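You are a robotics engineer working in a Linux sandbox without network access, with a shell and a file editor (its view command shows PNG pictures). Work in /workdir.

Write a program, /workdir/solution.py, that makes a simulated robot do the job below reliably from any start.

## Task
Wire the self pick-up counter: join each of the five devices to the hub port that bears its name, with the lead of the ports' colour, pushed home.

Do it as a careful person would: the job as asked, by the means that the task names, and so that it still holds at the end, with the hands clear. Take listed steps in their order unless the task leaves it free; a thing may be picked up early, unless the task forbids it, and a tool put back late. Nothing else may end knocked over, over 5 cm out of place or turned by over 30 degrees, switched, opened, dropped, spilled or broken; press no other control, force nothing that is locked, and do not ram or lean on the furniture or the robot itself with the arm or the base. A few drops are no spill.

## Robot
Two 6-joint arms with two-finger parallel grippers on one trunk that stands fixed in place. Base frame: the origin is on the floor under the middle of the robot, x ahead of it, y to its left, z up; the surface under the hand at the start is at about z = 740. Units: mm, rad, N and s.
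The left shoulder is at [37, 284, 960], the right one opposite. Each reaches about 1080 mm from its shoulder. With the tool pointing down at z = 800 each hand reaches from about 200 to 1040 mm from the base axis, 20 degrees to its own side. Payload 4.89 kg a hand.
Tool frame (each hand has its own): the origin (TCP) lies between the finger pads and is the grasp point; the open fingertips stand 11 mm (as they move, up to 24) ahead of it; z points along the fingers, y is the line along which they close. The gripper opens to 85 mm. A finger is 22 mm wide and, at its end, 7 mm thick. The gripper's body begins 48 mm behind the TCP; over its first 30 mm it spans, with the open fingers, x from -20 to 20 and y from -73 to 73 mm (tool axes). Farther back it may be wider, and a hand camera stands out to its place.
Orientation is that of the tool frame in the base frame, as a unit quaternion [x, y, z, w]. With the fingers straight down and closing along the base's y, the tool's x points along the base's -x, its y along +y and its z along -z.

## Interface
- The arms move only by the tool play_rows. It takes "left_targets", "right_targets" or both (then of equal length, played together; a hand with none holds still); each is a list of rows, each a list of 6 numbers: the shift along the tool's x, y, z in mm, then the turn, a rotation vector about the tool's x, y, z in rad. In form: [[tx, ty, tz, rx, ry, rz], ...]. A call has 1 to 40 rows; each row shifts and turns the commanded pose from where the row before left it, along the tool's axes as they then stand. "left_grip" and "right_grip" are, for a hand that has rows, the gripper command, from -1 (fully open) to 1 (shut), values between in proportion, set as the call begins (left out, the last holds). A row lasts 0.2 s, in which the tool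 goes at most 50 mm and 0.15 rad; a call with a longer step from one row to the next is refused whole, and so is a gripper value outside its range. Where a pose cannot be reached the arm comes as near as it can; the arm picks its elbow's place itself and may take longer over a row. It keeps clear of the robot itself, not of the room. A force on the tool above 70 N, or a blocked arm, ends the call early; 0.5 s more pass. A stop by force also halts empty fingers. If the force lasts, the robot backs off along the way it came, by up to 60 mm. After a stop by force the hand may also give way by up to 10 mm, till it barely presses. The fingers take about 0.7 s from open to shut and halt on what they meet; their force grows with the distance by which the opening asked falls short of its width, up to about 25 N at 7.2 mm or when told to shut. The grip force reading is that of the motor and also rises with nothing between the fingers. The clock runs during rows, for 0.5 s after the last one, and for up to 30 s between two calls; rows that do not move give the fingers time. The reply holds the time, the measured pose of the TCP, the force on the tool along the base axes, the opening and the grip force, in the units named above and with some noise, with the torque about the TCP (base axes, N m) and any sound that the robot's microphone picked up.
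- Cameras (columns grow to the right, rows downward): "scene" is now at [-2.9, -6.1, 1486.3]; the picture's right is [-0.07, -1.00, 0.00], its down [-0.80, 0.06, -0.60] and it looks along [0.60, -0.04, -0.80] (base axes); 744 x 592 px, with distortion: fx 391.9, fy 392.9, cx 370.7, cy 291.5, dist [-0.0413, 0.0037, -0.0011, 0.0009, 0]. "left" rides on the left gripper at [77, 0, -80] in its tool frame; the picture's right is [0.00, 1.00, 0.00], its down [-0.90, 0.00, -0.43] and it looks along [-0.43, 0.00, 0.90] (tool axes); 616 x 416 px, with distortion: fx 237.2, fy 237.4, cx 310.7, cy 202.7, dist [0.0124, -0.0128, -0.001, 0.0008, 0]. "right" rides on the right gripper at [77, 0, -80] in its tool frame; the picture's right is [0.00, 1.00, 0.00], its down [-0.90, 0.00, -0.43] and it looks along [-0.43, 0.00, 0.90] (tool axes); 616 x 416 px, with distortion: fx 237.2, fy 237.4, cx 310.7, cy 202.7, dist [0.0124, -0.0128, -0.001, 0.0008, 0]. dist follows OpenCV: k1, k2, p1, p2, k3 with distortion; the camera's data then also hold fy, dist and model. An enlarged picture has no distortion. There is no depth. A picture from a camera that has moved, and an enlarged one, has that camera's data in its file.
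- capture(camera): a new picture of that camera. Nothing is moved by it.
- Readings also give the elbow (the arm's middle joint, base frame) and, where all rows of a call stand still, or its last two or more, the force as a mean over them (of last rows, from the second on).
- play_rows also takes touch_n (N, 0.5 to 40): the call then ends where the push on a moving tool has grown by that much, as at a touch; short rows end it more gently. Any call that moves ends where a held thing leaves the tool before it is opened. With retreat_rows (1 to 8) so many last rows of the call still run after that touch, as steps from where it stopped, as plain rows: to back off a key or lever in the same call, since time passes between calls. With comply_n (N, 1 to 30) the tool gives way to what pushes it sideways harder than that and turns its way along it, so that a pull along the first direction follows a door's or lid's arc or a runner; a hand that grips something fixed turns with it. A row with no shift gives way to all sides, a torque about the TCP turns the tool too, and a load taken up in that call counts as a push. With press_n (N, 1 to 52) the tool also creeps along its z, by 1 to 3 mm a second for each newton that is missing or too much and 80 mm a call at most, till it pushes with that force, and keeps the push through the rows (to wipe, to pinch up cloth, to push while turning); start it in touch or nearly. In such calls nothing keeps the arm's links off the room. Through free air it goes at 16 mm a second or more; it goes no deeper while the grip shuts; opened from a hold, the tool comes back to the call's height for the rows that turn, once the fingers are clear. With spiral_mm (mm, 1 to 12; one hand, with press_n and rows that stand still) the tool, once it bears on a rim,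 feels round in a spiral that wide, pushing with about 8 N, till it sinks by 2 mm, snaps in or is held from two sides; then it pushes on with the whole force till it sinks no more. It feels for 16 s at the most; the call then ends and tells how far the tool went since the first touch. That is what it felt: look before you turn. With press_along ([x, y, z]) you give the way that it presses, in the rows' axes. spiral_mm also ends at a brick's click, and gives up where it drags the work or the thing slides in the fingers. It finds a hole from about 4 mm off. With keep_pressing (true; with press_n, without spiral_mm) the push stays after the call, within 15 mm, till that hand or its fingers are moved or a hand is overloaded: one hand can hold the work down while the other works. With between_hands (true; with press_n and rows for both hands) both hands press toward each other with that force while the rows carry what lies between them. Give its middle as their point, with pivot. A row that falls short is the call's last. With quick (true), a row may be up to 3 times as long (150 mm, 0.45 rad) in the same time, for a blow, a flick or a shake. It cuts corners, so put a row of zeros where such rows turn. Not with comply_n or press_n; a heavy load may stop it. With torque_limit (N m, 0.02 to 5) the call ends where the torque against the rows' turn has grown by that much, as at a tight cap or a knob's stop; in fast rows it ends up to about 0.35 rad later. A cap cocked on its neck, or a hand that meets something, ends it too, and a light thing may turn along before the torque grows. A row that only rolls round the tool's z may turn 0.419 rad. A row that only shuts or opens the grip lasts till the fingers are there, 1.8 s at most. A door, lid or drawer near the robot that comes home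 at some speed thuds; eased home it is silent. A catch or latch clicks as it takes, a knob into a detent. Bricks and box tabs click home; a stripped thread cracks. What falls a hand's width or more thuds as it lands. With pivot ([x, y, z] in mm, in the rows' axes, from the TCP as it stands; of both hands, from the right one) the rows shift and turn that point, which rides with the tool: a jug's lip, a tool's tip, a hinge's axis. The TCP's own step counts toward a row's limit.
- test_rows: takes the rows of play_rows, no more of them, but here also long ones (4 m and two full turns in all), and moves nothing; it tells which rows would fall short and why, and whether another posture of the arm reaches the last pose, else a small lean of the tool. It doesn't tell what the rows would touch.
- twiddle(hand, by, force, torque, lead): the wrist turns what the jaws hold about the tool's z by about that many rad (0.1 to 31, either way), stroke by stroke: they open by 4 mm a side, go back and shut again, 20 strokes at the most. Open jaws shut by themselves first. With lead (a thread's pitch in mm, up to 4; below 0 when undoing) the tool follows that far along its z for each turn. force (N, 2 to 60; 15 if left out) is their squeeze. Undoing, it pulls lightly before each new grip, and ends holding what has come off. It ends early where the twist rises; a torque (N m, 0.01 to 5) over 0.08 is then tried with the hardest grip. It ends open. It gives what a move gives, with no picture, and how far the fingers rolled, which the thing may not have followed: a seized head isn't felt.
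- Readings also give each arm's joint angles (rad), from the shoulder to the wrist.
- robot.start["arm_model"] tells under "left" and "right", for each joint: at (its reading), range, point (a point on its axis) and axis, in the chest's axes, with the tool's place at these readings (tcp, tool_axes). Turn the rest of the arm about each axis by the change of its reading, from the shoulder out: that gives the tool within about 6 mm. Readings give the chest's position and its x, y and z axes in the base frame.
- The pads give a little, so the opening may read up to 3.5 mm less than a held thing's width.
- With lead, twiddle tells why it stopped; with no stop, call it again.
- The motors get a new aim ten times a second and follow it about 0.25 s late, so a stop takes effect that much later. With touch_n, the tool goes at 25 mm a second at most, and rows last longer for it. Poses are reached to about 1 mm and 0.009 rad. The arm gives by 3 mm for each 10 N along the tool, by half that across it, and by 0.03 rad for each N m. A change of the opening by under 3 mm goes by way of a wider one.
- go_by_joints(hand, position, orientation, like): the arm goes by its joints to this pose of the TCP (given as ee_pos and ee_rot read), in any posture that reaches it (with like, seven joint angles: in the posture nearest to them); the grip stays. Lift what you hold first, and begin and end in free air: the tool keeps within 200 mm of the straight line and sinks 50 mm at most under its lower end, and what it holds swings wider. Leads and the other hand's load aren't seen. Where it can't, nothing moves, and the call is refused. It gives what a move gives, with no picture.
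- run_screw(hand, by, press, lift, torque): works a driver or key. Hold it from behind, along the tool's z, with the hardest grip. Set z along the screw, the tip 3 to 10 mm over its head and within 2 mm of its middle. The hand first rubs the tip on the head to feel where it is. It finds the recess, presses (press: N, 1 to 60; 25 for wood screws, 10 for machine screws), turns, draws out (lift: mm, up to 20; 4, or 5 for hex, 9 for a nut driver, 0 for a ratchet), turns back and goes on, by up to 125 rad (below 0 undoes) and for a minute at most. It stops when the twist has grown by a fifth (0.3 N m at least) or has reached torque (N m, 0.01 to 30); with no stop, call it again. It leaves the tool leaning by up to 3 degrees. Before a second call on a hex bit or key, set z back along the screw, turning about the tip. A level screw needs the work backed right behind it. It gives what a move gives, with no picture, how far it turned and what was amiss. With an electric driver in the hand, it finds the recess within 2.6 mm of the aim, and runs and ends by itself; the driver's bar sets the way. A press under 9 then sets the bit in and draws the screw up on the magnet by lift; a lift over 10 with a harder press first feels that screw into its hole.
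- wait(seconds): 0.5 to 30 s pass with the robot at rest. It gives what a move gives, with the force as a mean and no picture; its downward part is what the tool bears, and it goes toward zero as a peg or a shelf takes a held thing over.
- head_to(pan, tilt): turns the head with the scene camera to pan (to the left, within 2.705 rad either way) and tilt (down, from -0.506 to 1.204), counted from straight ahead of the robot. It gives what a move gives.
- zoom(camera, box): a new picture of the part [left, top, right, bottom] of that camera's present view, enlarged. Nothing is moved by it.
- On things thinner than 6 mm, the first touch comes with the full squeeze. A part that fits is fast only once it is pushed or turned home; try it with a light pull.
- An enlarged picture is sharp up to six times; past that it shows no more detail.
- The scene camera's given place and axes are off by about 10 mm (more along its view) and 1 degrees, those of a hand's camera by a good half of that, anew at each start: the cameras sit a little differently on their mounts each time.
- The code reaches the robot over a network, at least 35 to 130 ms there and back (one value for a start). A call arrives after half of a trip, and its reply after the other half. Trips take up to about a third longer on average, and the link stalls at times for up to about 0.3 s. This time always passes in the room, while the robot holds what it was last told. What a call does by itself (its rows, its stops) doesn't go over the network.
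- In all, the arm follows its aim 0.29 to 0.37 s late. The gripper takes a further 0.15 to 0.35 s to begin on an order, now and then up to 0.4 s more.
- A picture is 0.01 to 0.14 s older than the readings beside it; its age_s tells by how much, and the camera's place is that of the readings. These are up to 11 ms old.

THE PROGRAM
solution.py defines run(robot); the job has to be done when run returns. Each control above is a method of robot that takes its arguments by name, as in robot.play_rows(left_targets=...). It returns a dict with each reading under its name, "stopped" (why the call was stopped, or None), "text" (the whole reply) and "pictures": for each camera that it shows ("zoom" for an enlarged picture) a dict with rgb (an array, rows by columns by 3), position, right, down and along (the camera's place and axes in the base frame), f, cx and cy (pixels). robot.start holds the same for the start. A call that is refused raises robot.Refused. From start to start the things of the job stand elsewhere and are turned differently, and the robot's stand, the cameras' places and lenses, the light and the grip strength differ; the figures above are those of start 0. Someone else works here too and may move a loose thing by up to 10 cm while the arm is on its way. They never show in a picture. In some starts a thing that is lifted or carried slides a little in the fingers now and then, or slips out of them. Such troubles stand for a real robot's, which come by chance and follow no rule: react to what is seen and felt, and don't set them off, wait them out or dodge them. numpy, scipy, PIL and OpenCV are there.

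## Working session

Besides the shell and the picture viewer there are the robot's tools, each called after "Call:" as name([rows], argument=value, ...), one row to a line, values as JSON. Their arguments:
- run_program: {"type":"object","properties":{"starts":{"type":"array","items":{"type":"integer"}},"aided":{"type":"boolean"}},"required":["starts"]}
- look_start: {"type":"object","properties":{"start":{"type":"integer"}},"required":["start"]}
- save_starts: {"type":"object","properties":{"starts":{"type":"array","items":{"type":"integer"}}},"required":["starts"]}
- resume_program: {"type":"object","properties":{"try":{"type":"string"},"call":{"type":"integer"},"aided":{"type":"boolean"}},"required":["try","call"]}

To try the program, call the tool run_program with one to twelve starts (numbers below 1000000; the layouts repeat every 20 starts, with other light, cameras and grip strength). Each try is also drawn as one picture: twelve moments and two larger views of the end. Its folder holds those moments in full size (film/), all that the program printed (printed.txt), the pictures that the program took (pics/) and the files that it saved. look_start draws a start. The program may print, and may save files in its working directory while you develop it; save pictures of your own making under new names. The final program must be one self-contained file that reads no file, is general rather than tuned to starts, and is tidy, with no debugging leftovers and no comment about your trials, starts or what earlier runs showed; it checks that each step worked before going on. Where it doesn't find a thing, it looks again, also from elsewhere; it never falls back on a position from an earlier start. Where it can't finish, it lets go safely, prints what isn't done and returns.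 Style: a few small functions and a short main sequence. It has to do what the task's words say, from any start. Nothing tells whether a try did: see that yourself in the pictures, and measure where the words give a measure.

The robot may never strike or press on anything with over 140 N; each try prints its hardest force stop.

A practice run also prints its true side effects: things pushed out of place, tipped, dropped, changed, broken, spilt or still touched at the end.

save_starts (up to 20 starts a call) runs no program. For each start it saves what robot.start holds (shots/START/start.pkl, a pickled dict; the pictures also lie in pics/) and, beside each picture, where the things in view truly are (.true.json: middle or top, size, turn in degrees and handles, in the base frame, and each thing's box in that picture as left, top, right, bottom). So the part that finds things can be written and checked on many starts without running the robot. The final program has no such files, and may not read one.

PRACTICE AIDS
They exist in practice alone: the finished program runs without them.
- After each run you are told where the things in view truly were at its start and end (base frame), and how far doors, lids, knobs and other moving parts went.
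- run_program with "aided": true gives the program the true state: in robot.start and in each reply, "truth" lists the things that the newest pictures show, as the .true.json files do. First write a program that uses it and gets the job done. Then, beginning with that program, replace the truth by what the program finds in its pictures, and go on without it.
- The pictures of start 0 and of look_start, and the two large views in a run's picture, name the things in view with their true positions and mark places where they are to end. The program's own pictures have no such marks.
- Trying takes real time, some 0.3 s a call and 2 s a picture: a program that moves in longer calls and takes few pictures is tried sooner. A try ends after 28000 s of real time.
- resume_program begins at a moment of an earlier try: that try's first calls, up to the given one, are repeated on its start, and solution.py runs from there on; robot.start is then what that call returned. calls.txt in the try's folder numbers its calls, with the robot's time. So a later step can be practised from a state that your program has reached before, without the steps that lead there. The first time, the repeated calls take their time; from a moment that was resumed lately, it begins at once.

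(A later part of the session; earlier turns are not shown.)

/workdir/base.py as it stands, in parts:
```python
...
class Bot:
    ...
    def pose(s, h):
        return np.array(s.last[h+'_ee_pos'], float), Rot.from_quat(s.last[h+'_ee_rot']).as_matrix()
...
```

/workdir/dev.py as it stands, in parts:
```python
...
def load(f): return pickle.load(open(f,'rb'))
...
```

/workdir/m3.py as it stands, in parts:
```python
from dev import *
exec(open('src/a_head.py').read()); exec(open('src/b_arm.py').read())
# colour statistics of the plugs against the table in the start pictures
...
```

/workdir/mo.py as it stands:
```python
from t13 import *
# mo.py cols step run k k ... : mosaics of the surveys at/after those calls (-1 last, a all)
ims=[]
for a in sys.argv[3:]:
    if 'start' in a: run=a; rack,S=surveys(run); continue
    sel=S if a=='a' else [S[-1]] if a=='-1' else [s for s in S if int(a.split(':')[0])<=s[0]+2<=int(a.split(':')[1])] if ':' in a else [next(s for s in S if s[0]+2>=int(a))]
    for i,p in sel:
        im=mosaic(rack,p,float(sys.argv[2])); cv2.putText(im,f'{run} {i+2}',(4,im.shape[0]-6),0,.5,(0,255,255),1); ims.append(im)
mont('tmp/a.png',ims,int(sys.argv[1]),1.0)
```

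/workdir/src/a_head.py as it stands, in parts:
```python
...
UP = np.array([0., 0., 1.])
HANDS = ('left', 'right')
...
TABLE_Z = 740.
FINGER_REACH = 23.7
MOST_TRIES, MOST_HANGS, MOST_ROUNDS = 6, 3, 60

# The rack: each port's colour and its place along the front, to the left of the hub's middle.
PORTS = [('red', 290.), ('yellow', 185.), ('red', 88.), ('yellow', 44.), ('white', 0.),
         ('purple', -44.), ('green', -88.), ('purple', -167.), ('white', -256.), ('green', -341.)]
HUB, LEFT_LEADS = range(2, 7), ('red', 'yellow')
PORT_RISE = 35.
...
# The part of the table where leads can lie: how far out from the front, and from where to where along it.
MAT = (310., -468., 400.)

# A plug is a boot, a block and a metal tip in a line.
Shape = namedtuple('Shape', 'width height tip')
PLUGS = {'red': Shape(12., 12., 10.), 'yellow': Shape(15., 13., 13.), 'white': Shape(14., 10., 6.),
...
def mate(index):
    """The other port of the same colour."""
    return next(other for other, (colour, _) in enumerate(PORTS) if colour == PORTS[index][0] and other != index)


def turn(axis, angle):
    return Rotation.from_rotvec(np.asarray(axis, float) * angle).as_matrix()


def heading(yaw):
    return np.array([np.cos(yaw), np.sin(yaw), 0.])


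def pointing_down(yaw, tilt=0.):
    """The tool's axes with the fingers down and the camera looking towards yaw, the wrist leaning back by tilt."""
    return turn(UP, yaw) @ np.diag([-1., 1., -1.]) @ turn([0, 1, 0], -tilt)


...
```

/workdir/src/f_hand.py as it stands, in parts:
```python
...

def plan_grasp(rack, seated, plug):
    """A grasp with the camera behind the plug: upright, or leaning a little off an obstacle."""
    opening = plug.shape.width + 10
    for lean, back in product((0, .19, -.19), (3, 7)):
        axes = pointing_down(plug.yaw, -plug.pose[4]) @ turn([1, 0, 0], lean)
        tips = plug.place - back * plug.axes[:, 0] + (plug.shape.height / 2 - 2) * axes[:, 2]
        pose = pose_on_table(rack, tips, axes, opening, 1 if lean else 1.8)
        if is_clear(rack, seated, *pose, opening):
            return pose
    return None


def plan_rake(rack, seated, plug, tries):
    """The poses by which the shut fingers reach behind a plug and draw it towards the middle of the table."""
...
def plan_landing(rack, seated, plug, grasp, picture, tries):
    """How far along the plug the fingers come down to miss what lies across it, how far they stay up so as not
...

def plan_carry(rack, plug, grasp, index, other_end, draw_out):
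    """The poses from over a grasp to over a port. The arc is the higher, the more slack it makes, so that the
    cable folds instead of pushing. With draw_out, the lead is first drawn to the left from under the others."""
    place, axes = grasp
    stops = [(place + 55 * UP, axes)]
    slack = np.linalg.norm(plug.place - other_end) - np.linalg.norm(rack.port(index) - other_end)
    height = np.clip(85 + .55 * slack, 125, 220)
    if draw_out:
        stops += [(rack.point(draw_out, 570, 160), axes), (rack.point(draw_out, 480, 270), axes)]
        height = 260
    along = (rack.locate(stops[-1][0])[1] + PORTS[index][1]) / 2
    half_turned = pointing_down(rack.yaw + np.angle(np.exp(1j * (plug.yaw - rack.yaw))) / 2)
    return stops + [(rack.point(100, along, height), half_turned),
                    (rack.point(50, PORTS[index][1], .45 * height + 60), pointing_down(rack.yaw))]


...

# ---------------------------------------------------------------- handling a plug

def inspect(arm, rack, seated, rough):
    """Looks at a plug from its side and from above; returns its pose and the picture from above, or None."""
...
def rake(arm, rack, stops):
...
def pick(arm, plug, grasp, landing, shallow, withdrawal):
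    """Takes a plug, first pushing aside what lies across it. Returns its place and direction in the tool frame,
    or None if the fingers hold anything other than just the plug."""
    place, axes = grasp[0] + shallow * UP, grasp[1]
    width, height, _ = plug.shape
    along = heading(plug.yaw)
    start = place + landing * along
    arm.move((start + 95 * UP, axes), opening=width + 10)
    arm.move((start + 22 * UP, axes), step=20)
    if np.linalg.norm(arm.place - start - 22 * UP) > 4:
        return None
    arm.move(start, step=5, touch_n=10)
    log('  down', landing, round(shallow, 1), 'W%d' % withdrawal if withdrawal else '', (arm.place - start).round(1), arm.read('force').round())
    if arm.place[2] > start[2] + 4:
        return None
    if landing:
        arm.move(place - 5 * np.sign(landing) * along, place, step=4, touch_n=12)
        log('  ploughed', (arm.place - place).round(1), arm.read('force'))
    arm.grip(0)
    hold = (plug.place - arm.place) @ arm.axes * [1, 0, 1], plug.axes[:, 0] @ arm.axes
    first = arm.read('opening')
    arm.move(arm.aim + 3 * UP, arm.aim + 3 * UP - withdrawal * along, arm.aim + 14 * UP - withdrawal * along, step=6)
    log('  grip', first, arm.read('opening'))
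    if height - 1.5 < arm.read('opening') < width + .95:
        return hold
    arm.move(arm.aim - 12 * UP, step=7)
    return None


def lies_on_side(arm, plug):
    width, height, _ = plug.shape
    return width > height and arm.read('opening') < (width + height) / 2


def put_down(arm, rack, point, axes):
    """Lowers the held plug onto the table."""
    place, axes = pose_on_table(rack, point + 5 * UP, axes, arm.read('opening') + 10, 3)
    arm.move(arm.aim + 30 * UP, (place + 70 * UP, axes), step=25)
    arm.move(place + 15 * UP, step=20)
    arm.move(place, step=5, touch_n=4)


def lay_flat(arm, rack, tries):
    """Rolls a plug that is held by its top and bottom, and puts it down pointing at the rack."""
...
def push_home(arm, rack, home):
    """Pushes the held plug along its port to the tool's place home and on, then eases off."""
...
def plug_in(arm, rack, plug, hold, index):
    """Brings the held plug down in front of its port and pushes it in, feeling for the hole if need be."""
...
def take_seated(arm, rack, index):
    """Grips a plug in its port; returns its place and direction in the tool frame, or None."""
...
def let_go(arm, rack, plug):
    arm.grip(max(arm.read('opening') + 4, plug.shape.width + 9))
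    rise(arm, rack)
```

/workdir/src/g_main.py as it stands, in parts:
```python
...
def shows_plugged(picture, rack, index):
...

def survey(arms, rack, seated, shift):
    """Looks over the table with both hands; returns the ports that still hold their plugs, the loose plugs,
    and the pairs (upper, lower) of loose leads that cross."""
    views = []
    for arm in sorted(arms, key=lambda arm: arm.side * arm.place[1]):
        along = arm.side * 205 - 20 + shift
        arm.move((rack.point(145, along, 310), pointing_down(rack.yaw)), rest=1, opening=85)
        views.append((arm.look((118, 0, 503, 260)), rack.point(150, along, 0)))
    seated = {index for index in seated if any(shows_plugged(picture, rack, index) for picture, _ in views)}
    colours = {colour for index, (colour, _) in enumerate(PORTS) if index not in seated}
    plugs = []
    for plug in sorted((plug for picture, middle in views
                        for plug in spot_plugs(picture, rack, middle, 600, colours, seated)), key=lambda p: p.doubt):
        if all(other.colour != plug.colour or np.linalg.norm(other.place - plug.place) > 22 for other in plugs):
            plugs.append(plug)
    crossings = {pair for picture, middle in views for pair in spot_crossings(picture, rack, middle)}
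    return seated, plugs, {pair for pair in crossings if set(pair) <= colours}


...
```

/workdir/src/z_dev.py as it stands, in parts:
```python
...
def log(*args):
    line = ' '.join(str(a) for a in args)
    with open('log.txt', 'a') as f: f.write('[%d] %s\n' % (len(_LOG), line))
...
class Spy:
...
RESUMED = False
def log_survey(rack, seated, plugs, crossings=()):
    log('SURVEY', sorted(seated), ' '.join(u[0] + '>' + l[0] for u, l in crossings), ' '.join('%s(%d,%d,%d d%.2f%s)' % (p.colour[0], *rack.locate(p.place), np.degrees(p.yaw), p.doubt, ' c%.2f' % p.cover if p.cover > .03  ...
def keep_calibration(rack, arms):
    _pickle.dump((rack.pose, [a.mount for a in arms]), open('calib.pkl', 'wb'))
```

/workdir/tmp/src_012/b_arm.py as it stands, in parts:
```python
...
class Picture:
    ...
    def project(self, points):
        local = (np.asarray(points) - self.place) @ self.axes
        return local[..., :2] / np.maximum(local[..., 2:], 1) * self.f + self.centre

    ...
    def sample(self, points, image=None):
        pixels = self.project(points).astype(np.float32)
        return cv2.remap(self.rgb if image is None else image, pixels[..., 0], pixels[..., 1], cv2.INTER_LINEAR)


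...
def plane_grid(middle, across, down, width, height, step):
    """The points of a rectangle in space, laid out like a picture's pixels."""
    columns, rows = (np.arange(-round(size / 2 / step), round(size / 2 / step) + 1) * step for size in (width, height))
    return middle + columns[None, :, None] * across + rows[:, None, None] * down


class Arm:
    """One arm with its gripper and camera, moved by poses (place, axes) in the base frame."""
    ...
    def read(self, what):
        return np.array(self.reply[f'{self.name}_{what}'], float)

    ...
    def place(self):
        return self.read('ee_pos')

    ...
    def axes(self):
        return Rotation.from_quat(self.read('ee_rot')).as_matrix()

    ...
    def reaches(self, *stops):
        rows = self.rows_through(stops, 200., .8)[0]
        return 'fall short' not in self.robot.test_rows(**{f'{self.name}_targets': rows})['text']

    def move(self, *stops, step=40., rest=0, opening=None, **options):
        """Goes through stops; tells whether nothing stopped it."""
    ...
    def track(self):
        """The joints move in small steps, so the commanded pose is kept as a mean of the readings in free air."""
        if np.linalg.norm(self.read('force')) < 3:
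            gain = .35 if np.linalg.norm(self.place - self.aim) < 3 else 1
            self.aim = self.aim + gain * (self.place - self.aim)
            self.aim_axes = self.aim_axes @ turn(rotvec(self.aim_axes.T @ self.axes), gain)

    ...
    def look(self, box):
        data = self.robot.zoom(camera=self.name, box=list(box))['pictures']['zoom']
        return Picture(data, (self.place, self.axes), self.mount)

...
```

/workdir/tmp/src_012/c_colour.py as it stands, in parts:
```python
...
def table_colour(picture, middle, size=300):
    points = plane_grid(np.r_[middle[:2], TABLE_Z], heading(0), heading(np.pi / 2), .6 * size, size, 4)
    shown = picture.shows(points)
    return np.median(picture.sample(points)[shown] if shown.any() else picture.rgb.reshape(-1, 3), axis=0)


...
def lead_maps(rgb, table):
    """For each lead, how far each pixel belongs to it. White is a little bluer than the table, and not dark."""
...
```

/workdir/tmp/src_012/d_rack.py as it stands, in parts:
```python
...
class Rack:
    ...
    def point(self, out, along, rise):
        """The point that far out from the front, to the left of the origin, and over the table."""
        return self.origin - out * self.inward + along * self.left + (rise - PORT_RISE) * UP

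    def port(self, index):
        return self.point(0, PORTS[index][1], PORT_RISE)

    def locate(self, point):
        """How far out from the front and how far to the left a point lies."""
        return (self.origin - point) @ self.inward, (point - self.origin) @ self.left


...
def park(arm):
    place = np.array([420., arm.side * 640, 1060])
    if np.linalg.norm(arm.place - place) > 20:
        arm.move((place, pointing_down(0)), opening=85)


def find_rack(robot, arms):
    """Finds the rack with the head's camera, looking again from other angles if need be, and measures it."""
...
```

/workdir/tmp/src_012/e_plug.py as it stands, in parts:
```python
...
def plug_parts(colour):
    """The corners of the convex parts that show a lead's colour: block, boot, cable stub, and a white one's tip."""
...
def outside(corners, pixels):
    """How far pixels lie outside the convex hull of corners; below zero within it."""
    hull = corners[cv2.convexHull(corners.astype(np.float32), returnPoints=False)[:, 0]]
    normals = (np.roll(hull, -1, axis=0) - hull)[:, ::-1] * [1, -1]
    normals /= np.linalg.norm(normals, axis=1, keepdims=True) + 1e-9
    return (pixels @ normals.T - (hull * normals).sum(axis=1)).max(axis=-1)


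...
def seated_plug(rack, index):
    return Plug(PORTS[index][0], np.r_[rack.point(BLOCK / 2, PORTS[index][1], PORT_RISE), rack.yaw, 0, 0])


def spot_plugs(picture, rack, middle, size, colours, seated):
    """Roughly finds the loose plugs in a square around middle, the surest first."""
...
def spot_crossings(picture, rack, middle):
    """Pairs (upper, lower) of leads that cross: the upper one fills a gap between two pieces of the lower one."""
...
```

View /workdir/tmp/a.png

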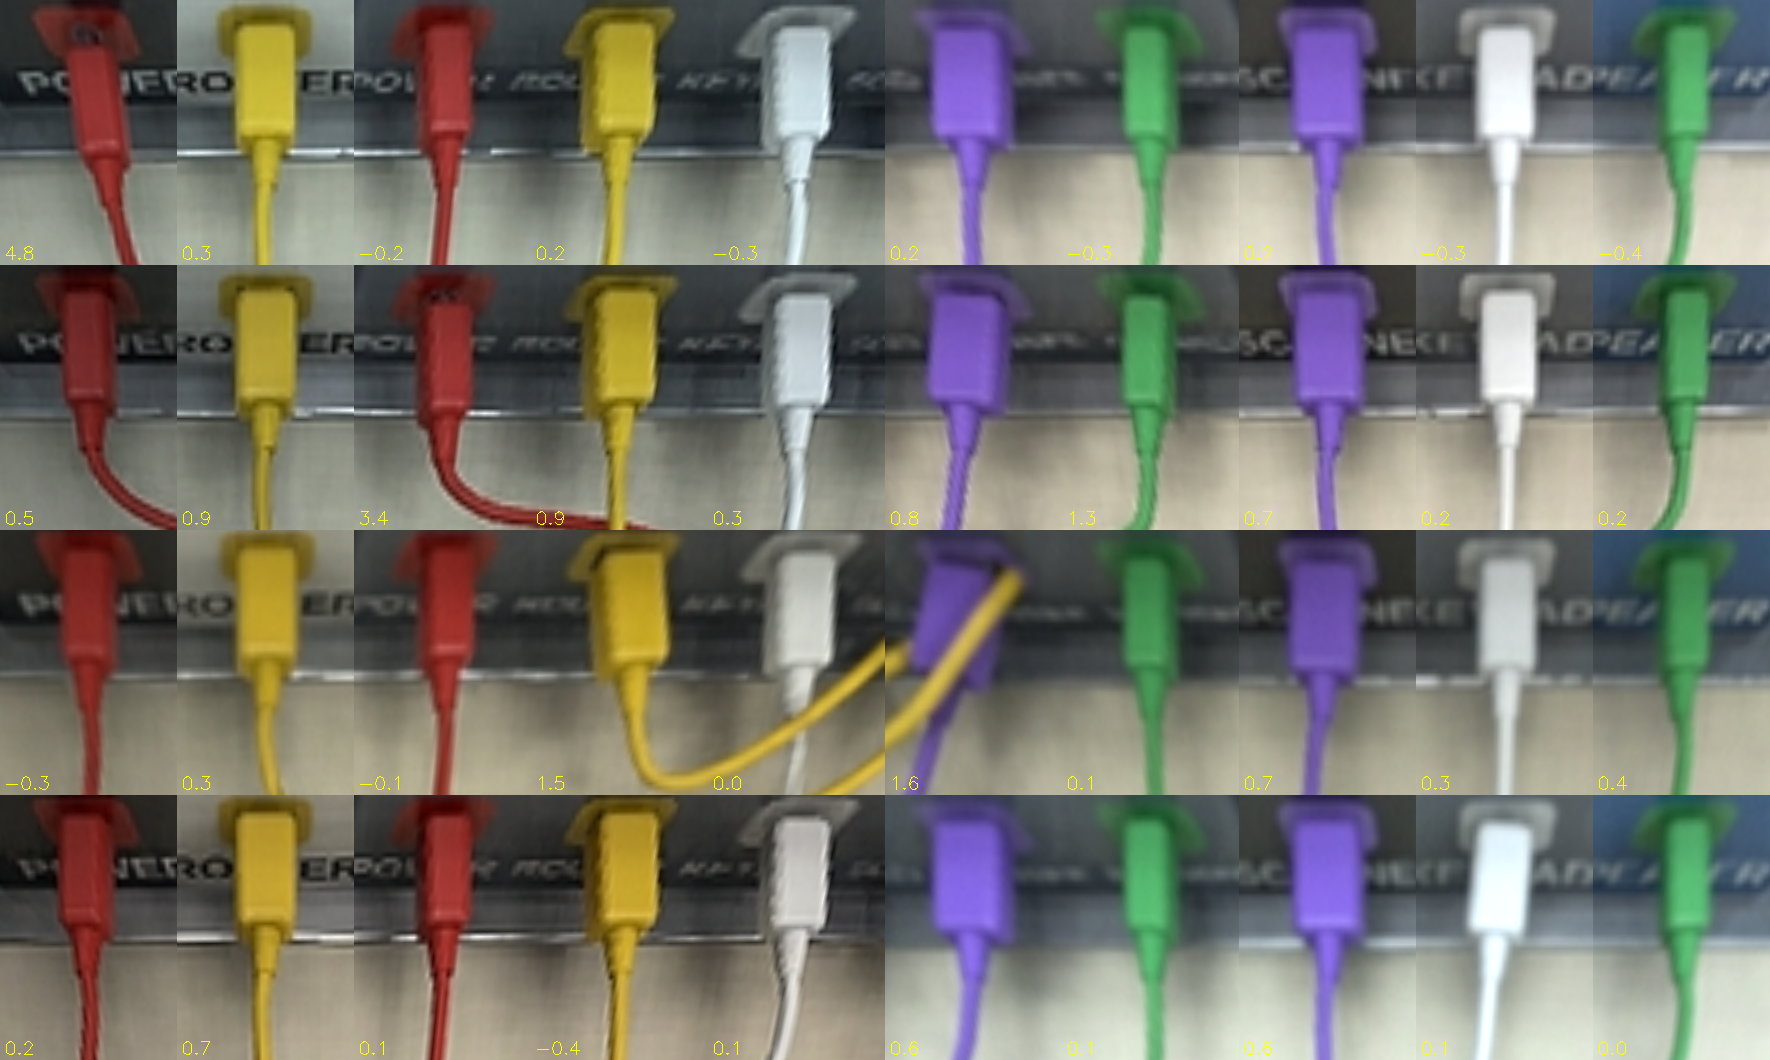

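```bash
cd /workdir && cp -r src tmp/src_017 && python - <<'E'
import re
def sub(f,a,b):
    s=open(f).read(); assert s.count(a)==1,(f,a,s.count(a)); open(f,'w').write(s.replace(a,b))
def between(f,a,b,new):
    s=open(f).read(); i=s.index(a); j=s.index(b,i) if b else len(s); open(f,'w').write(s[:i]+new+s[j:])
sub('src/a_head.py',"MOST_TRIES, MOST_HANGS, MOST_ROUNDS = 6, 3, 60","MOST_TRIES, MOST_HANGS, MOST_PRESSES, MOST_ROUNDS = 6, 4, 3, 60")
sub('src/a_head.py',"""MAT = (310., -468., 400.)
""","""MAT = (310., -468., 400.)
# Where along the front a lead's second plug is laid, so that it reaches the hub without crossing another lead.
FOOT = {'red': 120., 'yellow': 110., 'white': 0., 'purple': -40., 'green': -105.}
""")
sub('src/a_head.py',"""def turn(axis, angle):""","""def device_port(colour):
    return next(index for index, (other, _) in enumerate(PORTS) if other == colour and index not in HUB)


def outward(colour):
    \"\"\"1 if a lead's device stands left of the hub, -1 if right of it.\"\"\"
    return 1 if colour in LEFT_LEADS else -1


def turn(axis, angle):""")
sub('src/b_arm.py',"< 3 else 1","< 10 else 1")
f='src/f_hand.py'
sub(f,'''def plan_grasp(rack, seated, plug):
    """A grasp with the camera behind the plug: upright, or leaning a little off an obstacle."""''','''def plan_grasp(rack, seated, plug, tilt):
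    """A grasp with the camera behind the plug, if need be leaning a little sideways off an obstacle."""''')
sub(f,"for lean, back in product((0, .19, -.19), (3, 7)):\n        axes = pointing_down(plug.yaw, -plug.pose[4])","for lean, back in product((0, .09, -.09, .17, -.17), (3, 7)):\n        axes = pointing_down(plug.yaw, tilt - plug.pose[4])")
between(f,'def plan_carry(','# ---------------------------------------------------------------- handling','''def plan_lay(rack, colour, start, hang, lane=170):
    """The poses that take a lead's first plug from start to its device. The lead is drawn out from under the others
    and, with hang, lifted and laid down afresh. The plug turns low over the table, so that the cable doesn't twist."""
    way, along = outward(colour), PORTS[device_port(colour)][1]
    far = FOOT[colour] + 445 * way
    stops = [(lane, far, 150, 1)]
    if hang:
        stops = [(lane, rack.locate(start)[1], 150, 0), *stops]
        stops += [(lane, FOOT[colour] + way * ahead, height, 1)
                  for ahead, height in ((125, 520), (125, 470), (230, 370), (370, 200), (450, 120))]
    stops += [(100, .6 * far + .4 * along, 110, .5), (60, .2 * far + .8 * along, 90, .1), (50, along, 80, 0)]
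    return [(rack.point(*place), pointing_down(rack.yaw + way * turned * np.pi / 2)) for *place, turned in stops]


def plan_fold(rack, plug, index):
    """The poses that take a lead's second plug to its port. The arc is the higher, the more slack it makes,
    so that the cable folds instead of pushing."""
    other_end = rack.port(mate(index))
    slack = np.linalg.norm(plug.place - other_end) - np.linalg.norm(rack.port(index) - other_end)
    height = np.clip(85 + .55 * slack, 125, 220)
    along = (rack.locate(plug.place)[1] + PORTS[index][1]) / 2
    half_turned = pointing_down(rack.yaw + np.angle(np.exp(1j * (plug.yaw - rack.yaw))) / 2)
    return [(rack.point(100, along, height), half_turned),
            (rack.point(50, PORTS[index][1], .45 * height + 60), pointing_down(rack.yaw))]


''')
sub(f,"start - 22 * UP) > 4:","start - 22 * UP) > 8:")
between('src/g_main.py','def survey(',None,'''def gap(picture, rack, index):
    """How far a plug stands out from home in its port, by the outline of its rear half seen from above."""
    plug = seated_plug(rack, index)
    points = plane_grid(plug.place - 18 * rack.inward, rack.left, -rack.inward, 36, 44, .4)
    own = lead_maps(picture.sample(points), table_colour(picture, plug.place - 90 * rack.inward))[plug.colour]
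    outline = np.min([outside(picture.project(plug.place + part @ plug.axes.T), picture.project(points))
                      for part in plug_parts(plug.colour)], axis=0) < 0
    misfit = cv2.matchTemplate(own, np.float32(outline[10:-30, 10:-10]), cv2.TM_SQDIFF)
    return .4 * (np.unravel_index(misfit.argmin(), misfit.shape)[0] - 10)


def overlook(arms, rack, out, shift):
    """A picture of each half of the table, with the point under the hand that took it; the left one first."""
    views = {}
    for arm in sorted(arms, key=lambda arm: arm.side * arm.place[1]):
        middle = rack.point(out, arm.side * 205 - 20 + shift, 0)
        arm.move((middle + np.clip(270 + out, 0, 310) * UP, pointing_down(rack.yaw)), rest=1, opening=85)
        views[arm.name] = arm.look((118, 0, 503, 260)), middle
    return [views[name] for name in HANDS]


def survey(arms, rack, seated, shift):
    """Returns the ports that still hold their plugs, the loose plugs, and the leads that lie under another."""
    views = overlook(arms, rack, 145, shift)
    seated = {index for index in seated if any(shows_plugged(picture, rack, index) for picture, _ in views)}
    colours = {colour for index, (colour, _) in enumerate(PORTS) if index not in seated}
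    plugs = []
    for plug in sorted((plug for picture, middle in views
                        for plug in spot_plugs(picture, rack, middle, 600, colours, seated)), key=lambda p: p.doubt):
        if all(other.colour != plug.colour or np.linalg.norm(other.place - plug.place) > 22 for other in plugs):
            plugs.append(plug)
    crossings = {pair for picture, middle in views for pair in spot_crossings(picture, rack, middle)}
    return seated, plugs, {lower for upper, lower in crossings if upper in colours and upper not in LEFT_LEADS}


def standing_out(arms, rack):
    """The ports whose plugs are not home."""
    views = overlook(arms, rack, -45, 0)
    gaps = [gap(views[along < -20][0], rack, index) for index, (_, along) in enumerate(PORTS)]
    log('GAPS', np.round(gaps, 1))
    return [index for index in range(len(PORTS)) if gaps[index] > 1.9]


def choose_plug(rack, plugs, covered, tries):
    """Yellow, then red, then the leads to the right from the rack outward, but an upper one before a lower one and
    one at the table's edge before its neighbour. A lead's outer plug goes first, unless it is hard to take."""
    def cost(plug):
        lane = np.mean([rack.locate(other.place)[0] for other in plugs if other.colour == plug.colour])
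        order = 2 + min(lane, 220 - lane / 10) / 100 + 2 * (plug.colour in covered)
        order = LEFT_LEADS.index(plug.colour) if plug.colour in LEFT_LEADS else order
        inner = outward(plug.colour) * rack.locate(plug.place)[1] < 0
        return order + .25 * inner + .3 * plug.cover + .1 * tries(plug) + 30 * max(0, plug.doubt - .4)
    return min((plug for plug in plugs if tries(plug) < MOST_TRIES), key=cost, default=None)


def arm_for(arms, side, ways):
    """An arm, if it can be the one on that side, that reaches all stops of one of the ways, and that way's number.
    The other arm is parked."""
    for arm, other in (arms, arms[::-1])[::1 if side > 0 else -1]:
        park(other)
        for number, stops in enumerate(ways):
            if stops and arm.reaches(*stops):
                return arm, number
    return None, None


def plan_wiring(arms, rack, seated, plug):
    """An arm, its tilt, a port and the way there for a plug, or None if it can't be taken where it lies."""
    index, way = device_port(plug.colour), outward(plug.colour)
    if index in seated or mate(index) in seated:
        index = mate(index) if index in seated else index
        stops, way = plan_fold(rack, plug, index), plug.place[1] + rack.port(index)[1]
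    else:
        stops = plan_lay(rack, plug.colour, plug.place, hang=way * heading(plug.yaw) @ rack.left < -.3)
    grasps = [plan_grasp(rack, seated, plug, tilt) for tilt in TILTS]
    ways = [grasp and [(grasp[0] + 95 * UP, grasp[1]), grasp[0] - 8 * rack.inward, grasp[0] + 55 * UP, *stops,
                       rack.point(17, PORTS[index][1], 55)] for grasp in grasps]
    arm, number = arm_for(arms, way, ways) if any(ways) else (None, None)
    return arm and (arm, TILTS[number], index, stops)


def deliver(arm, rack, plug, hold, index, stops):
    """Carries the held plug through stops and plugs it in; failing that, puts it down on the table."""
    home = arm.move(*stops, step=20) and plug_in(arm, rack, plug, hold, index)
    if not home and arm.read('opening') > 5:
        put_down(arm, rack, rack.point(105, np.clip(rack.locate(arm.place)[1], -380, 300), 0), pointing_down(rack.yaw))
    return {index} if home else set()


def wire(arms, rack, seated, rough, tries):
    """Tries to put one loose plug into its port, or else to bring it within reach; returns the ports now filled."""
    plan = plan_wiring(arms, rack, seated, rough)
    log('PLUG', rough.colour, np.round(rack.locate(rough.place)), 'tries', tries, plan and (plan[0].name, plan[1], plan[2], 'D' * (len(plan[3]) > 5)))
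    arm, tilt, index, stops = plan or (None,) * 4
    plug, picture = inspect(arm, rack, seated, rough) if plan else (rough, None)
    grasp = plan and plug and plan_grasp(rack, seated, plug, tilt)
    if not grasp:
        stops = plug and plan_rake(rack, seated, plug, tries)
        arm = stops and arm_for(arms, arm.side if arm else plug.place[1], [stops])[0]
        if arm:
            rake(arm, rack, stops)
        return seated
    hold = pick(arm, plug, grasp, *plan_landing(rack, seated, plug, grasp, picture, tries))
    if hold and lies_on_side(arm, plug):
        lay_flat(arm, rack, tries)
    elif hold:
        seated = seated | deliver(arm, rack, plug, hold, index, [arm.aim + 40 * UP, *stops])
    let_go(arm, rack, plug)
    return seated


def lay_afresh(arms, rack, seated, index, lane):
    """Brings back the free end of a lead: pulls its other plug, lays the lead down anew and plugs that in again."""
    plug = seated_plug(rack, index)
    stops = plan_lay(rack, plug.colour, plug.place, True, lane)
    arm, _ = arm_for(arms, outward(plug.colour), [[(plug.place + 20 * UP, pointing_down(rack.yaw)), *stops]])
    log('PLUG', 'hang', index, arm and arm.name)
    hold = arm and take_seated(arm, rack, index)
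    if hold and arm.move(arm.aim - 30 * rack.inward, step=3):
        seated = seated | deliver(arm, rack, plug, hold, device_port(plug.colour), stops)
    if arm:
        let_go(arm, rack, plug)
    return seated


def press_again(arms, rack, index):
    """Pushes a plug that stands in its port home."""
    plug = seated_plug(rack, index)
    arm, _ = arm_for(arms, plug.place[1], [[(plug.place + 20 * UP, pointing_down(rack.yaw))]])
    log('PLUG', 'press', index, arm and arm.name)
    if arm and take_seated(arm, rack, index):
        push_home(arm, rack, arm.aim)
    if arm:
        let_go(arm, rack, plug)


def wire_all(arms, rack, seated):
    """Takes one plug after another, looking over the table each time; returns the ports that hold their plugs."""
    tried, hung, stalled = [], [], 0

    def tries(plug):
        return sum(other.colour == plug.colour and np.linalg.norm(other.place - plug.place) < 70 for other in tried)

    for _ in range(MOST_ROUNDS):
        seated, plugs, covered = survey(arms, rack, seated, (0, 45, -45)[stalled % 3])
        log_survey(rack, seated, plugs, covered)
        single = next((index for index in seated if mate(index) not in seated and hung.count(index) < MOST_HANGS), None)
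        wanted = [plug for plug in plugs if single is None or plug.colour == PORTS[single][0]]
        plug = choose_plug(rack, wanted, covered, tries)
        if single is not None and stalled > (2 if plug else 0):
            seated = lay_afresh(arms, rack, seated, single, (150, 170, 125, 160)[hung.count(single)])
            hung, tried, stalled = hung + [single], [], 0
        elif plug:
            before, seated = seated, wire(arms, rack, seated, plug, tries(plug))
            tried, stalled = (tried + [plug], stalled + 1) if seated == before else ([], 0)
        elif len(seated) == len(PORTS) or stalled > 2:
            break
        else:
            stalled += 1
    return seated


def run(robot):
    robot = Spy(robot)
    arms = [Arm(robot, name) for name in HANDS]
    rack = find_rack(robot, arms)
    if rack is None:
        print('Not done: the ports were not found, and no lead is plugged in.')
        return
    keep_calibration(rack, arms)
    seated, loose = set(range(10) if RESUMED else ()), []
    for presses in range(MOST_PRESSES + 1):
        seated = wire_all(arms, rack, seated)
        loose = [index for index in standing_out(arms, rack) if index in seated]
        if not loose or presses == MOST_PRESSES:
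            break
        for index in loose:
            press_again(arms, rack, index)
    for arm in arms:
        park(arm)
    missing = [f'{colour} (port {index + 1} from the left)' for index, (colour, _) in enumerate(PORTS)
               if index in loose or index not in seated]
    print('Not plugged home: ' + ', '.join(missing) if missing else 'All five leads are plugged in.')

''')
sub('src/a_head.py',"HUB, LEFT_LEADS = range(2, 7), ('red', 'yellow')","HUB, LEFT_LEADS = range(2, 7), ('yellow', 'red')")
sub('src/a_head.py',"FINGER_REACH = 23.7\n","FINGER_REACH = 23.7\nTILTS = (0., .3, .5)\n")
sub('src/z_dev.py',"' '.join(u[0] + '>' + l[0] for u, l in crossings)","'under:' + ''.join(c[0] for c in crossings)")
E
./b.sh; python - <<'E'
import re
s=open('/workdir/t13.py').read()
print(s.count('118,0,503,260'))
E
```

```text
1
```

Call:
run_program(starts=[5,4,3], aided=true)

```text
start 5: the program ran to its end; ended at 560 s after 282 calls; force stops 0; side effects: none; picture: runs/020_start5/film.png
truly, at the start (base frame, mm): red lead middle [575.0, -45.0, 744.0]; red plug middle [603.0, 199.0, 746.0], turned 5.0 degrees; red plug middle [560.0, -284.0, 746.0], turned -162.0 degrees; purple lead middle [578.0, -153.0, 742.0]; purple plug middle [577.0, 78.0, 745.0], turned 0.0 degrees; purple plug middle [582.0, -384.0, 745.0], turned -179.0 degrees; yellow lead middle [517.0, 33.0, 743.0]; yellow plug middle [522.0, 276.0, 746.0], turned -1.0 degrees; yellow plug middle [510.0, -211.0, 746.0], turned 179.0 degrees; green lead middle [440.0, -12.0, 742.0]; green plug middle [467.0, 251.0, 745.0], turned -6.0 degrees; green plug middle [411.0, -274.0, 745.0], turned 174.0 degrees; white lead middle [541.0, -43.0, 742.0]; white plug middle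 [558.0, 217.0, 745.0], turned -4.0 degrees; white plug middle [526.0, -303.0, 745.0], turned 176.0 degrees; battery middle [561.0, -517.0, 767.0], turned -90.0 degrees
truly, at the end (base frame, mm): red lead middle [539.0, 172.0, 754.0]; red plug middle [662.0, 265.0, 775.0], turned -90.0 degrees; red plug middle [662.0, 63.0, 775.0], turned -90.0 degrees; purple lead middle [547.0, -111.0, 757.0]; purple plug middle [661.0, -69.0, 775.0], turned -90.0 degrees; purple plug middle [661.0, -192.0, 775.0], turned -90.0 degrees; yellow lead middle [555.0, 42.0, 762.0]; yellow plug middle [663.0, 160.0, 775.0], turned -89.0 degrees; yellow plug middle [663.0, 19.0, 775.0], turned -90.0 degrees; green lead middle [536.0, -243.0, 756.0]; green plug middle [664.0, -113.0, 775.0], turned -90.0 degrees; green plug middle [664.0, -366.0, 775.0], turned -90.0 degrees; white lead middle [539.0, -146.0, 753.0]; white plug middle [660.0, -25.0, 774.0], turned -90.0 degrees; white plug middle [660.0, -281.0, 775.0], turned -90.0 degrees; tag barrel middle [471.0, -621.0, 772.0], turned -90.0 degrees
All five leads are plugged in.

start 4: the program ran to its end; ended at 499 s after 251 calls; force stops 0; side effects: none; picture: runs/020_start4/film.png
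truly, at the start (base frame, mm): red lead middle [439.0, -20.0, 743.0]; red plug middle [438.0, 225.0, 746.0], turned 0.0 degrees; red plug middle [454.0, -258.0, 746.0], turned -158.0 degrees; purple lead middle [417.0, -156.0, 744.0]; purple plug middle [402.0, 67.0, 745.0], turned -11.0 degrees; purple plug middle [437.0, -382.0, 745.0], turned 177.0 degrees; yellow lead middle [400.0, 53.0, 743.0]; yellow plug middle [426.0, 294.0, 746.0], turned -6.0 degrees; yellow plug middle [377.0, -190.0, 746.0], turned 174.0 degrees; green lead middle [359.0, -105.0, 742.0]; green plug middle [397.0, 156.0, 745.0], turned -8.0 degrees; green plug middle [319.0, -366.0, 745.0], turned 172.0 degrees; white lead middle [295.0, 26.0, 742.0]; white plug middle [297.0, 286.0, 745.0], turned 0.0 degrees; white plug middle [296.0, -235.0, 745.0], turned 180.0 degrees; battery middle [411.0, -517.0, 767.0], turned -90.0 degrees
truly, at the end (base frame, mm): red lead middle [392.0, 165.0, 754.0]; red plug middle [512.0, 265.0, 775.0], turned -89.0 degrees; red plug middle [511.0, 62.0, 775.0], turned -88.0 degrees; purple lead middle [394.0, -135.0, 755.0]; purple plug middle [511.0, -69.0, 775.0], turned -90.0 degrees; purple plug middle [511.0, -192.0, 775.0], turned -90.0 degrees; yellow lead middle [388.0, 102.0, 756.0]; yellow plug middle [513.0, 160.0, 775.0], turned -90.0 degrees; yellow plug middle [513.0, 19.0, 775.0], turned -90.0 degrees; green lead middle [387.0, -243.0, 756.0]; green plug middle [514.0, -113.0, 775.0], turned -90.0 degrees; green plug middle [514.0, -366.0, 775.0], turned -90.0 degrees; white lead middle [388.0, -155.0, 758.0]; white plug middle [510.0, -25.0, 775.0], turned -90.0 degrees; white plug middle [510.0, -281.0, 775.0], turned -90.0 degrees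; battery middle [411.0, -621.0, 767.0], turned -90.0 degrees
All five leads are plugged in.

start 3: the program ran to its end; ended at 575 s after 283 calls; force stops 0; side effects: none; picture: runs/020_start3/film.png
truly, at the start (base frame, mm): red lead middle [483.0, -106.0, 743.0]; red plug middle [488.0, 146.0, 746.0], turned -1.0 degrees; red plug middle [480.0, -358.0, 746.0], turned 179.0 degrees; purple lead middle [425.0, -163.0, 742.0]; purple plug middle [422.0, 68.0, 745.0], turned -1.0 degrees; purple plug middle [419.0, -393.0, 745.0], turned 179.0 degrees; yellow lead middle [394.0, -77.0, 743.0]; yellow plug middle [345.0, 161.0, 746.0], turned 11.0 degrees; yellow plug middle [437.0, -316.0, 747.0], turned -173.0 degrees; green lead middle [340.0, -212.0, 742.0]; green plug middle [328.0, 52.0, 745.0], turned 2.0 degrees; green plug middle [351.0, -475.0, 745.0], turned -178.0 degrees; white lead middle [290.0, -4.0, 742.0]; white plug middle [283.0, 256.0, 745.0], turned 2.0 degrees; white plug middle [299.0, -264.0, 745.0], turned -178.0 degrees; battery middle [411.0, -567.0, 767.0], turned -90.0 degrees
truly, at the end (base frame, mm): red lead middle [388.0, 115.0, 754.0]; red plug middle [512.0, 215.0, 775.0], turned -90.0 degrees; red plug middle [512.0, 13.0, 775.0], turned -90.0 degrees; purple lead middle [396.0, -184.0, 756.0]; purple plug middle [511.0, -119.0, 775.0], turned -90.0 degrees; purple plug middle [512.0, -242.0, 775.0], turned -90.0 degrees; yellow lead middle [387.0, 34.0, 757.0]; yellow plug middle [513.0, 110.0, 775.0], turned -90.0 degrees; yellow plug middle [514.0, -31.0, 775.0], turned -90.0 degrees; green lead middle [387.0, -293.0, 755.0]; green plug middle [514.0, -163.0, 775.0], turned -90.0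 degrees; green plug middle [514.0, -416.0, 775.0], turned -90.0 degrees; white lead middle [387.0, -202.0, 756.0]; white plug middle [510.0, -75.0, 775.0], turned -90.0 degrees; white plug middle [510.0, -331.0, 775.0], turned -90.0 degrees; battery middle [411.0, -619.0, 767.0], turned -90.0 degrees
All five leads are plugged in.
```

```bash
cd /workdir; python lg.py 020 | cut -c1-330; grep -h GAPS runs/020*/log.txt; python mo.py 4 2 020_start5 a 2>&1 | tail -2
```

```text
== 020_start3 good 18 36 [0.15 0.39 0.48] [31]y [52]y [71]rR [84]rP [106]r [127]p [148]pP [170]g [191]gP [213]w 
[234] white [222. 71.] t0 ('right', 0.0, 4, '') | fit [221.9 71.2] z6.1 ypr [98. 1. 57.] d0.10/0.033 | err [-0.7 -0.2 1.] yaw 0 tilt 90 [740.0, 750.0] | down -26 2.2 [-0.2 0.3 -0.5] [0. -0. -0.] | ploughed [-1.9 -1.2 -0.1] | grip 10.7 10.7 | STOP stopped in row 7 (right hand): the held thing left the tool

[257] white [240. 103.] t1 ('right', 0.0, 4, '') | fit [239.9 102.7] z4.5 ypr [87. -1. 5.] d0.12/0.046 | err [-0.2 1.1 -0.6] yaw 0 tilt 90 [740.0, 750.0] | down -24 3.4 [1.5 -0.2 1.7] [-0. 1. -0.] | ploughed [1.1 0.3 1.5] | grip 14.0 14.0 | push [-0.2 0.4 -0.1] SNAP | GAPS [-0.4 -0.4 -0.4 -0.4 0. -0.4 -0.4 -0.4 0.8 -0.4]

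== 020_start4 good 18 37 [0.3 0.42 0.69] [31]y [52]yP [74]r 
[95] red [86. 88.] t0 ('left', 0.0, 2, '') | fit [87.9 88.7] z7.7 ypr [-71. -1. 14.] d0.01/0.009 | err [0.5 -0.1 0.5] yaw 0 tilt 90 [740.0, 754.0] | down -22 1.6 [0.4 0.2 -0.2] [0. 0. 0.] | ploughed [0.4 -0.5 -0.8] | grip 12.3 12.3 | push [-8.2 0.3 1.6] | spiral [-0.1 0.8 3.4] SNAP
[119]p [140]p [162]g [183]gP [205]w 
[226] white [217. 78.] t0 ('left', 0.0, 4, '') | fit [216.2 78.3] z5.7 ypr [78. 0. 55.] d0.09/0.023 | err [-0.7 -0.5 0.4] yaw 0 tilt 90 [740.0, 750.0] | down 0 0 [0.3 0.7 0.2] [-0. -0. -0.] | grip 13.9 13.9 | push [0.1 0.2 0.7] SNAP | GAPS [-0.4 -0.4 0. -0.4 -0.4 0. 0. 0. 0.4 -0.4]

== 020_start5 good 15 33 [0.16 0.34 0.87] [31]y [52]y [73]r [94]rP [116]p [137]pR [153]pP 
[175] white [151. -284.] t0 ('right', 0.0, 8, '') | fit [149.9 -282.5] z6.5 ypr [-93. 1. -2.] d0.09/0.022 | err [0.4 0.1 1.1] yaw 0 tilt 90 [740.0, 750.0] | down 0 0 [-0.6 0. 0.] [0. -0. -1.] | grip 14.2 14.2 | STOP stopped in row 9 (right hand): the held thing left the tool
[193]wP [215]w [236]g 
[257] green [218. -33.] t0 ('right', 0.0, 6, '') | fit [218.4 -32.2] z5.8 ypr [70. -1. -3.] d0.00/0.010 | err [-0.5 0.6 0.5] yaw 0 tilt 90 [740.0, 751.0] | down 0 0 [0.5 -0.7 0.3] [1. 1. -0.] | grip 11.4 11.4 | push [0.8 0. -0.4] SNAP | GAPS [0.4 0.8 0.4 1.2 0.8 0. -0.4 -0.4 0. -0.8]
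[281] GAPS [-0.4 -0.4 -0.4 -0.4  0.  -0.4 -0.4 -0.4  0.8 -0.4]
[249] GAPS [-0.4 -0.4  0.  -0.4 -0.4  0.   0.   0.   0.4 -0.4]
[280] GAPS [ 0.4  0.8  0.4  1.2  0.8  0.  -0.4 -0.4  0.  -0.8]
```

View /workdir/tmp/a.png

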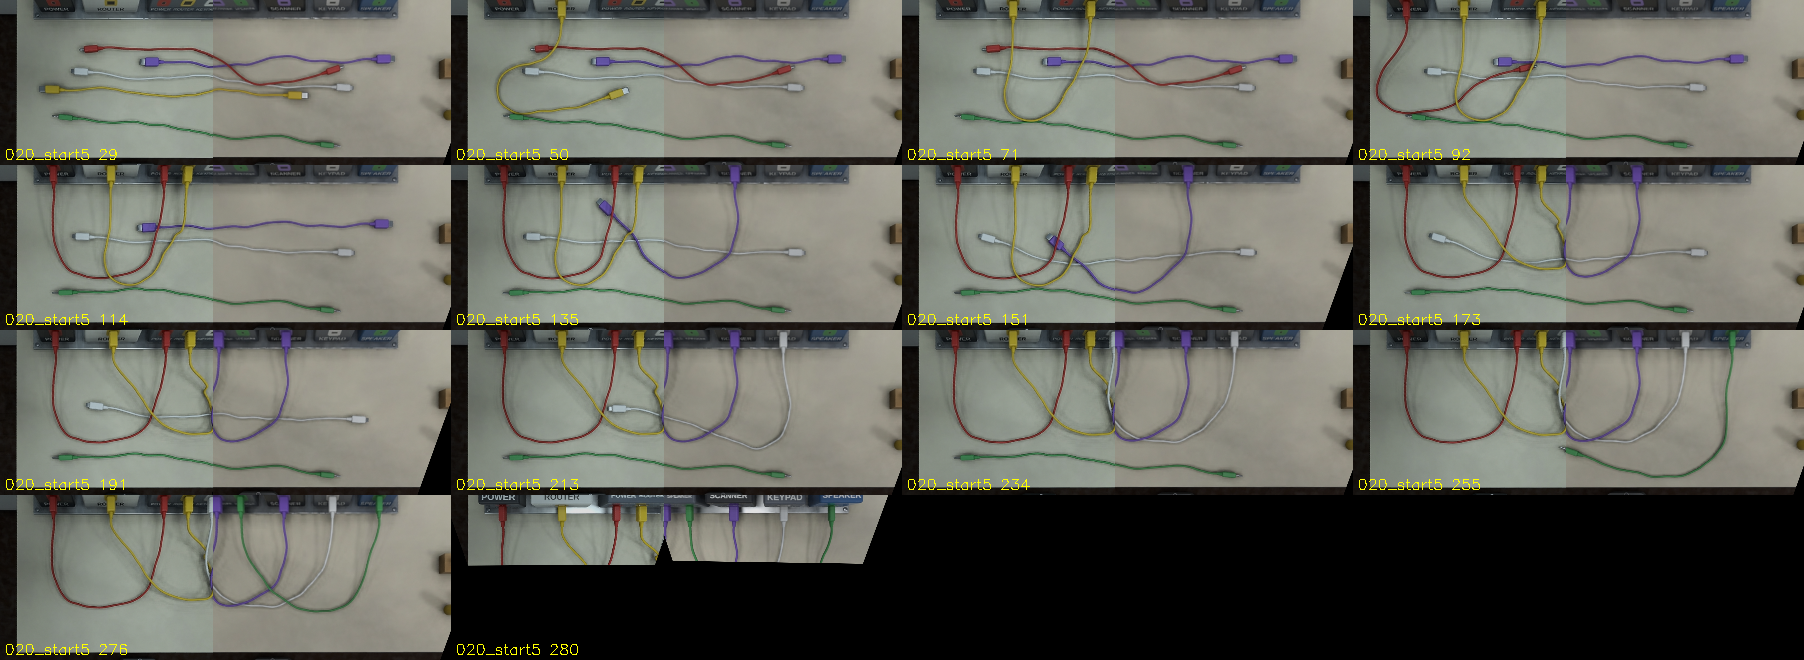

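```bash
cd /workdir && python mo.py 4 2 020_start4 29:250 020_start3 29:280 2>&1 | tail -2; python - <<'E'
import json,glob,numpy as np
L={}
for n in range(20):
    f=sorted(glob.glob(f'/workdir/shots/{n}/pics/*scene.true.json'))[0]
    T=[v for v in json.load(open(f)).values() if isinstance(v,list)][0]
    for c in ('red','yellow','white','purple','green'):
        P=[t for t in T if t['name']==c+' plug']
        if len(P)==2: L.setdefault(c,[]).append(int(np.linalg.norm(np.subtract(P[0]['centre'],P[1]['centre']))))
for c in L: print(c,sorted(L[c]))
E
```

```text
red [454, 483, 484, 498, 499, 499, 503, 503, 503, 503, 503, 503, 503, 503, 504, 504, 504, 504, 504, 504]
yellow [472, 478, 481, 484, 485, 485, 485, 485, 486, 486, 486, 486, 486, 486, 486, 487, 487, 487, 487, 487]
white [512, 518, 519, 520, 520, 520, 520, 520, 520, 520, 520, 520, 520, 520, 520, 520, 520, 521, 521]
purple [450, 455, 458, 458, 461, 462, 462, 462, 462, 462, 462, 462, 462, 463, 463, 463, 463, 463, 463, 463]
green [514, 519, 520, 524, 524, 526, 526, 526, 527, 527, 527, 527, 527, 527, 527, 528, 528, 528, 528, 528]
```

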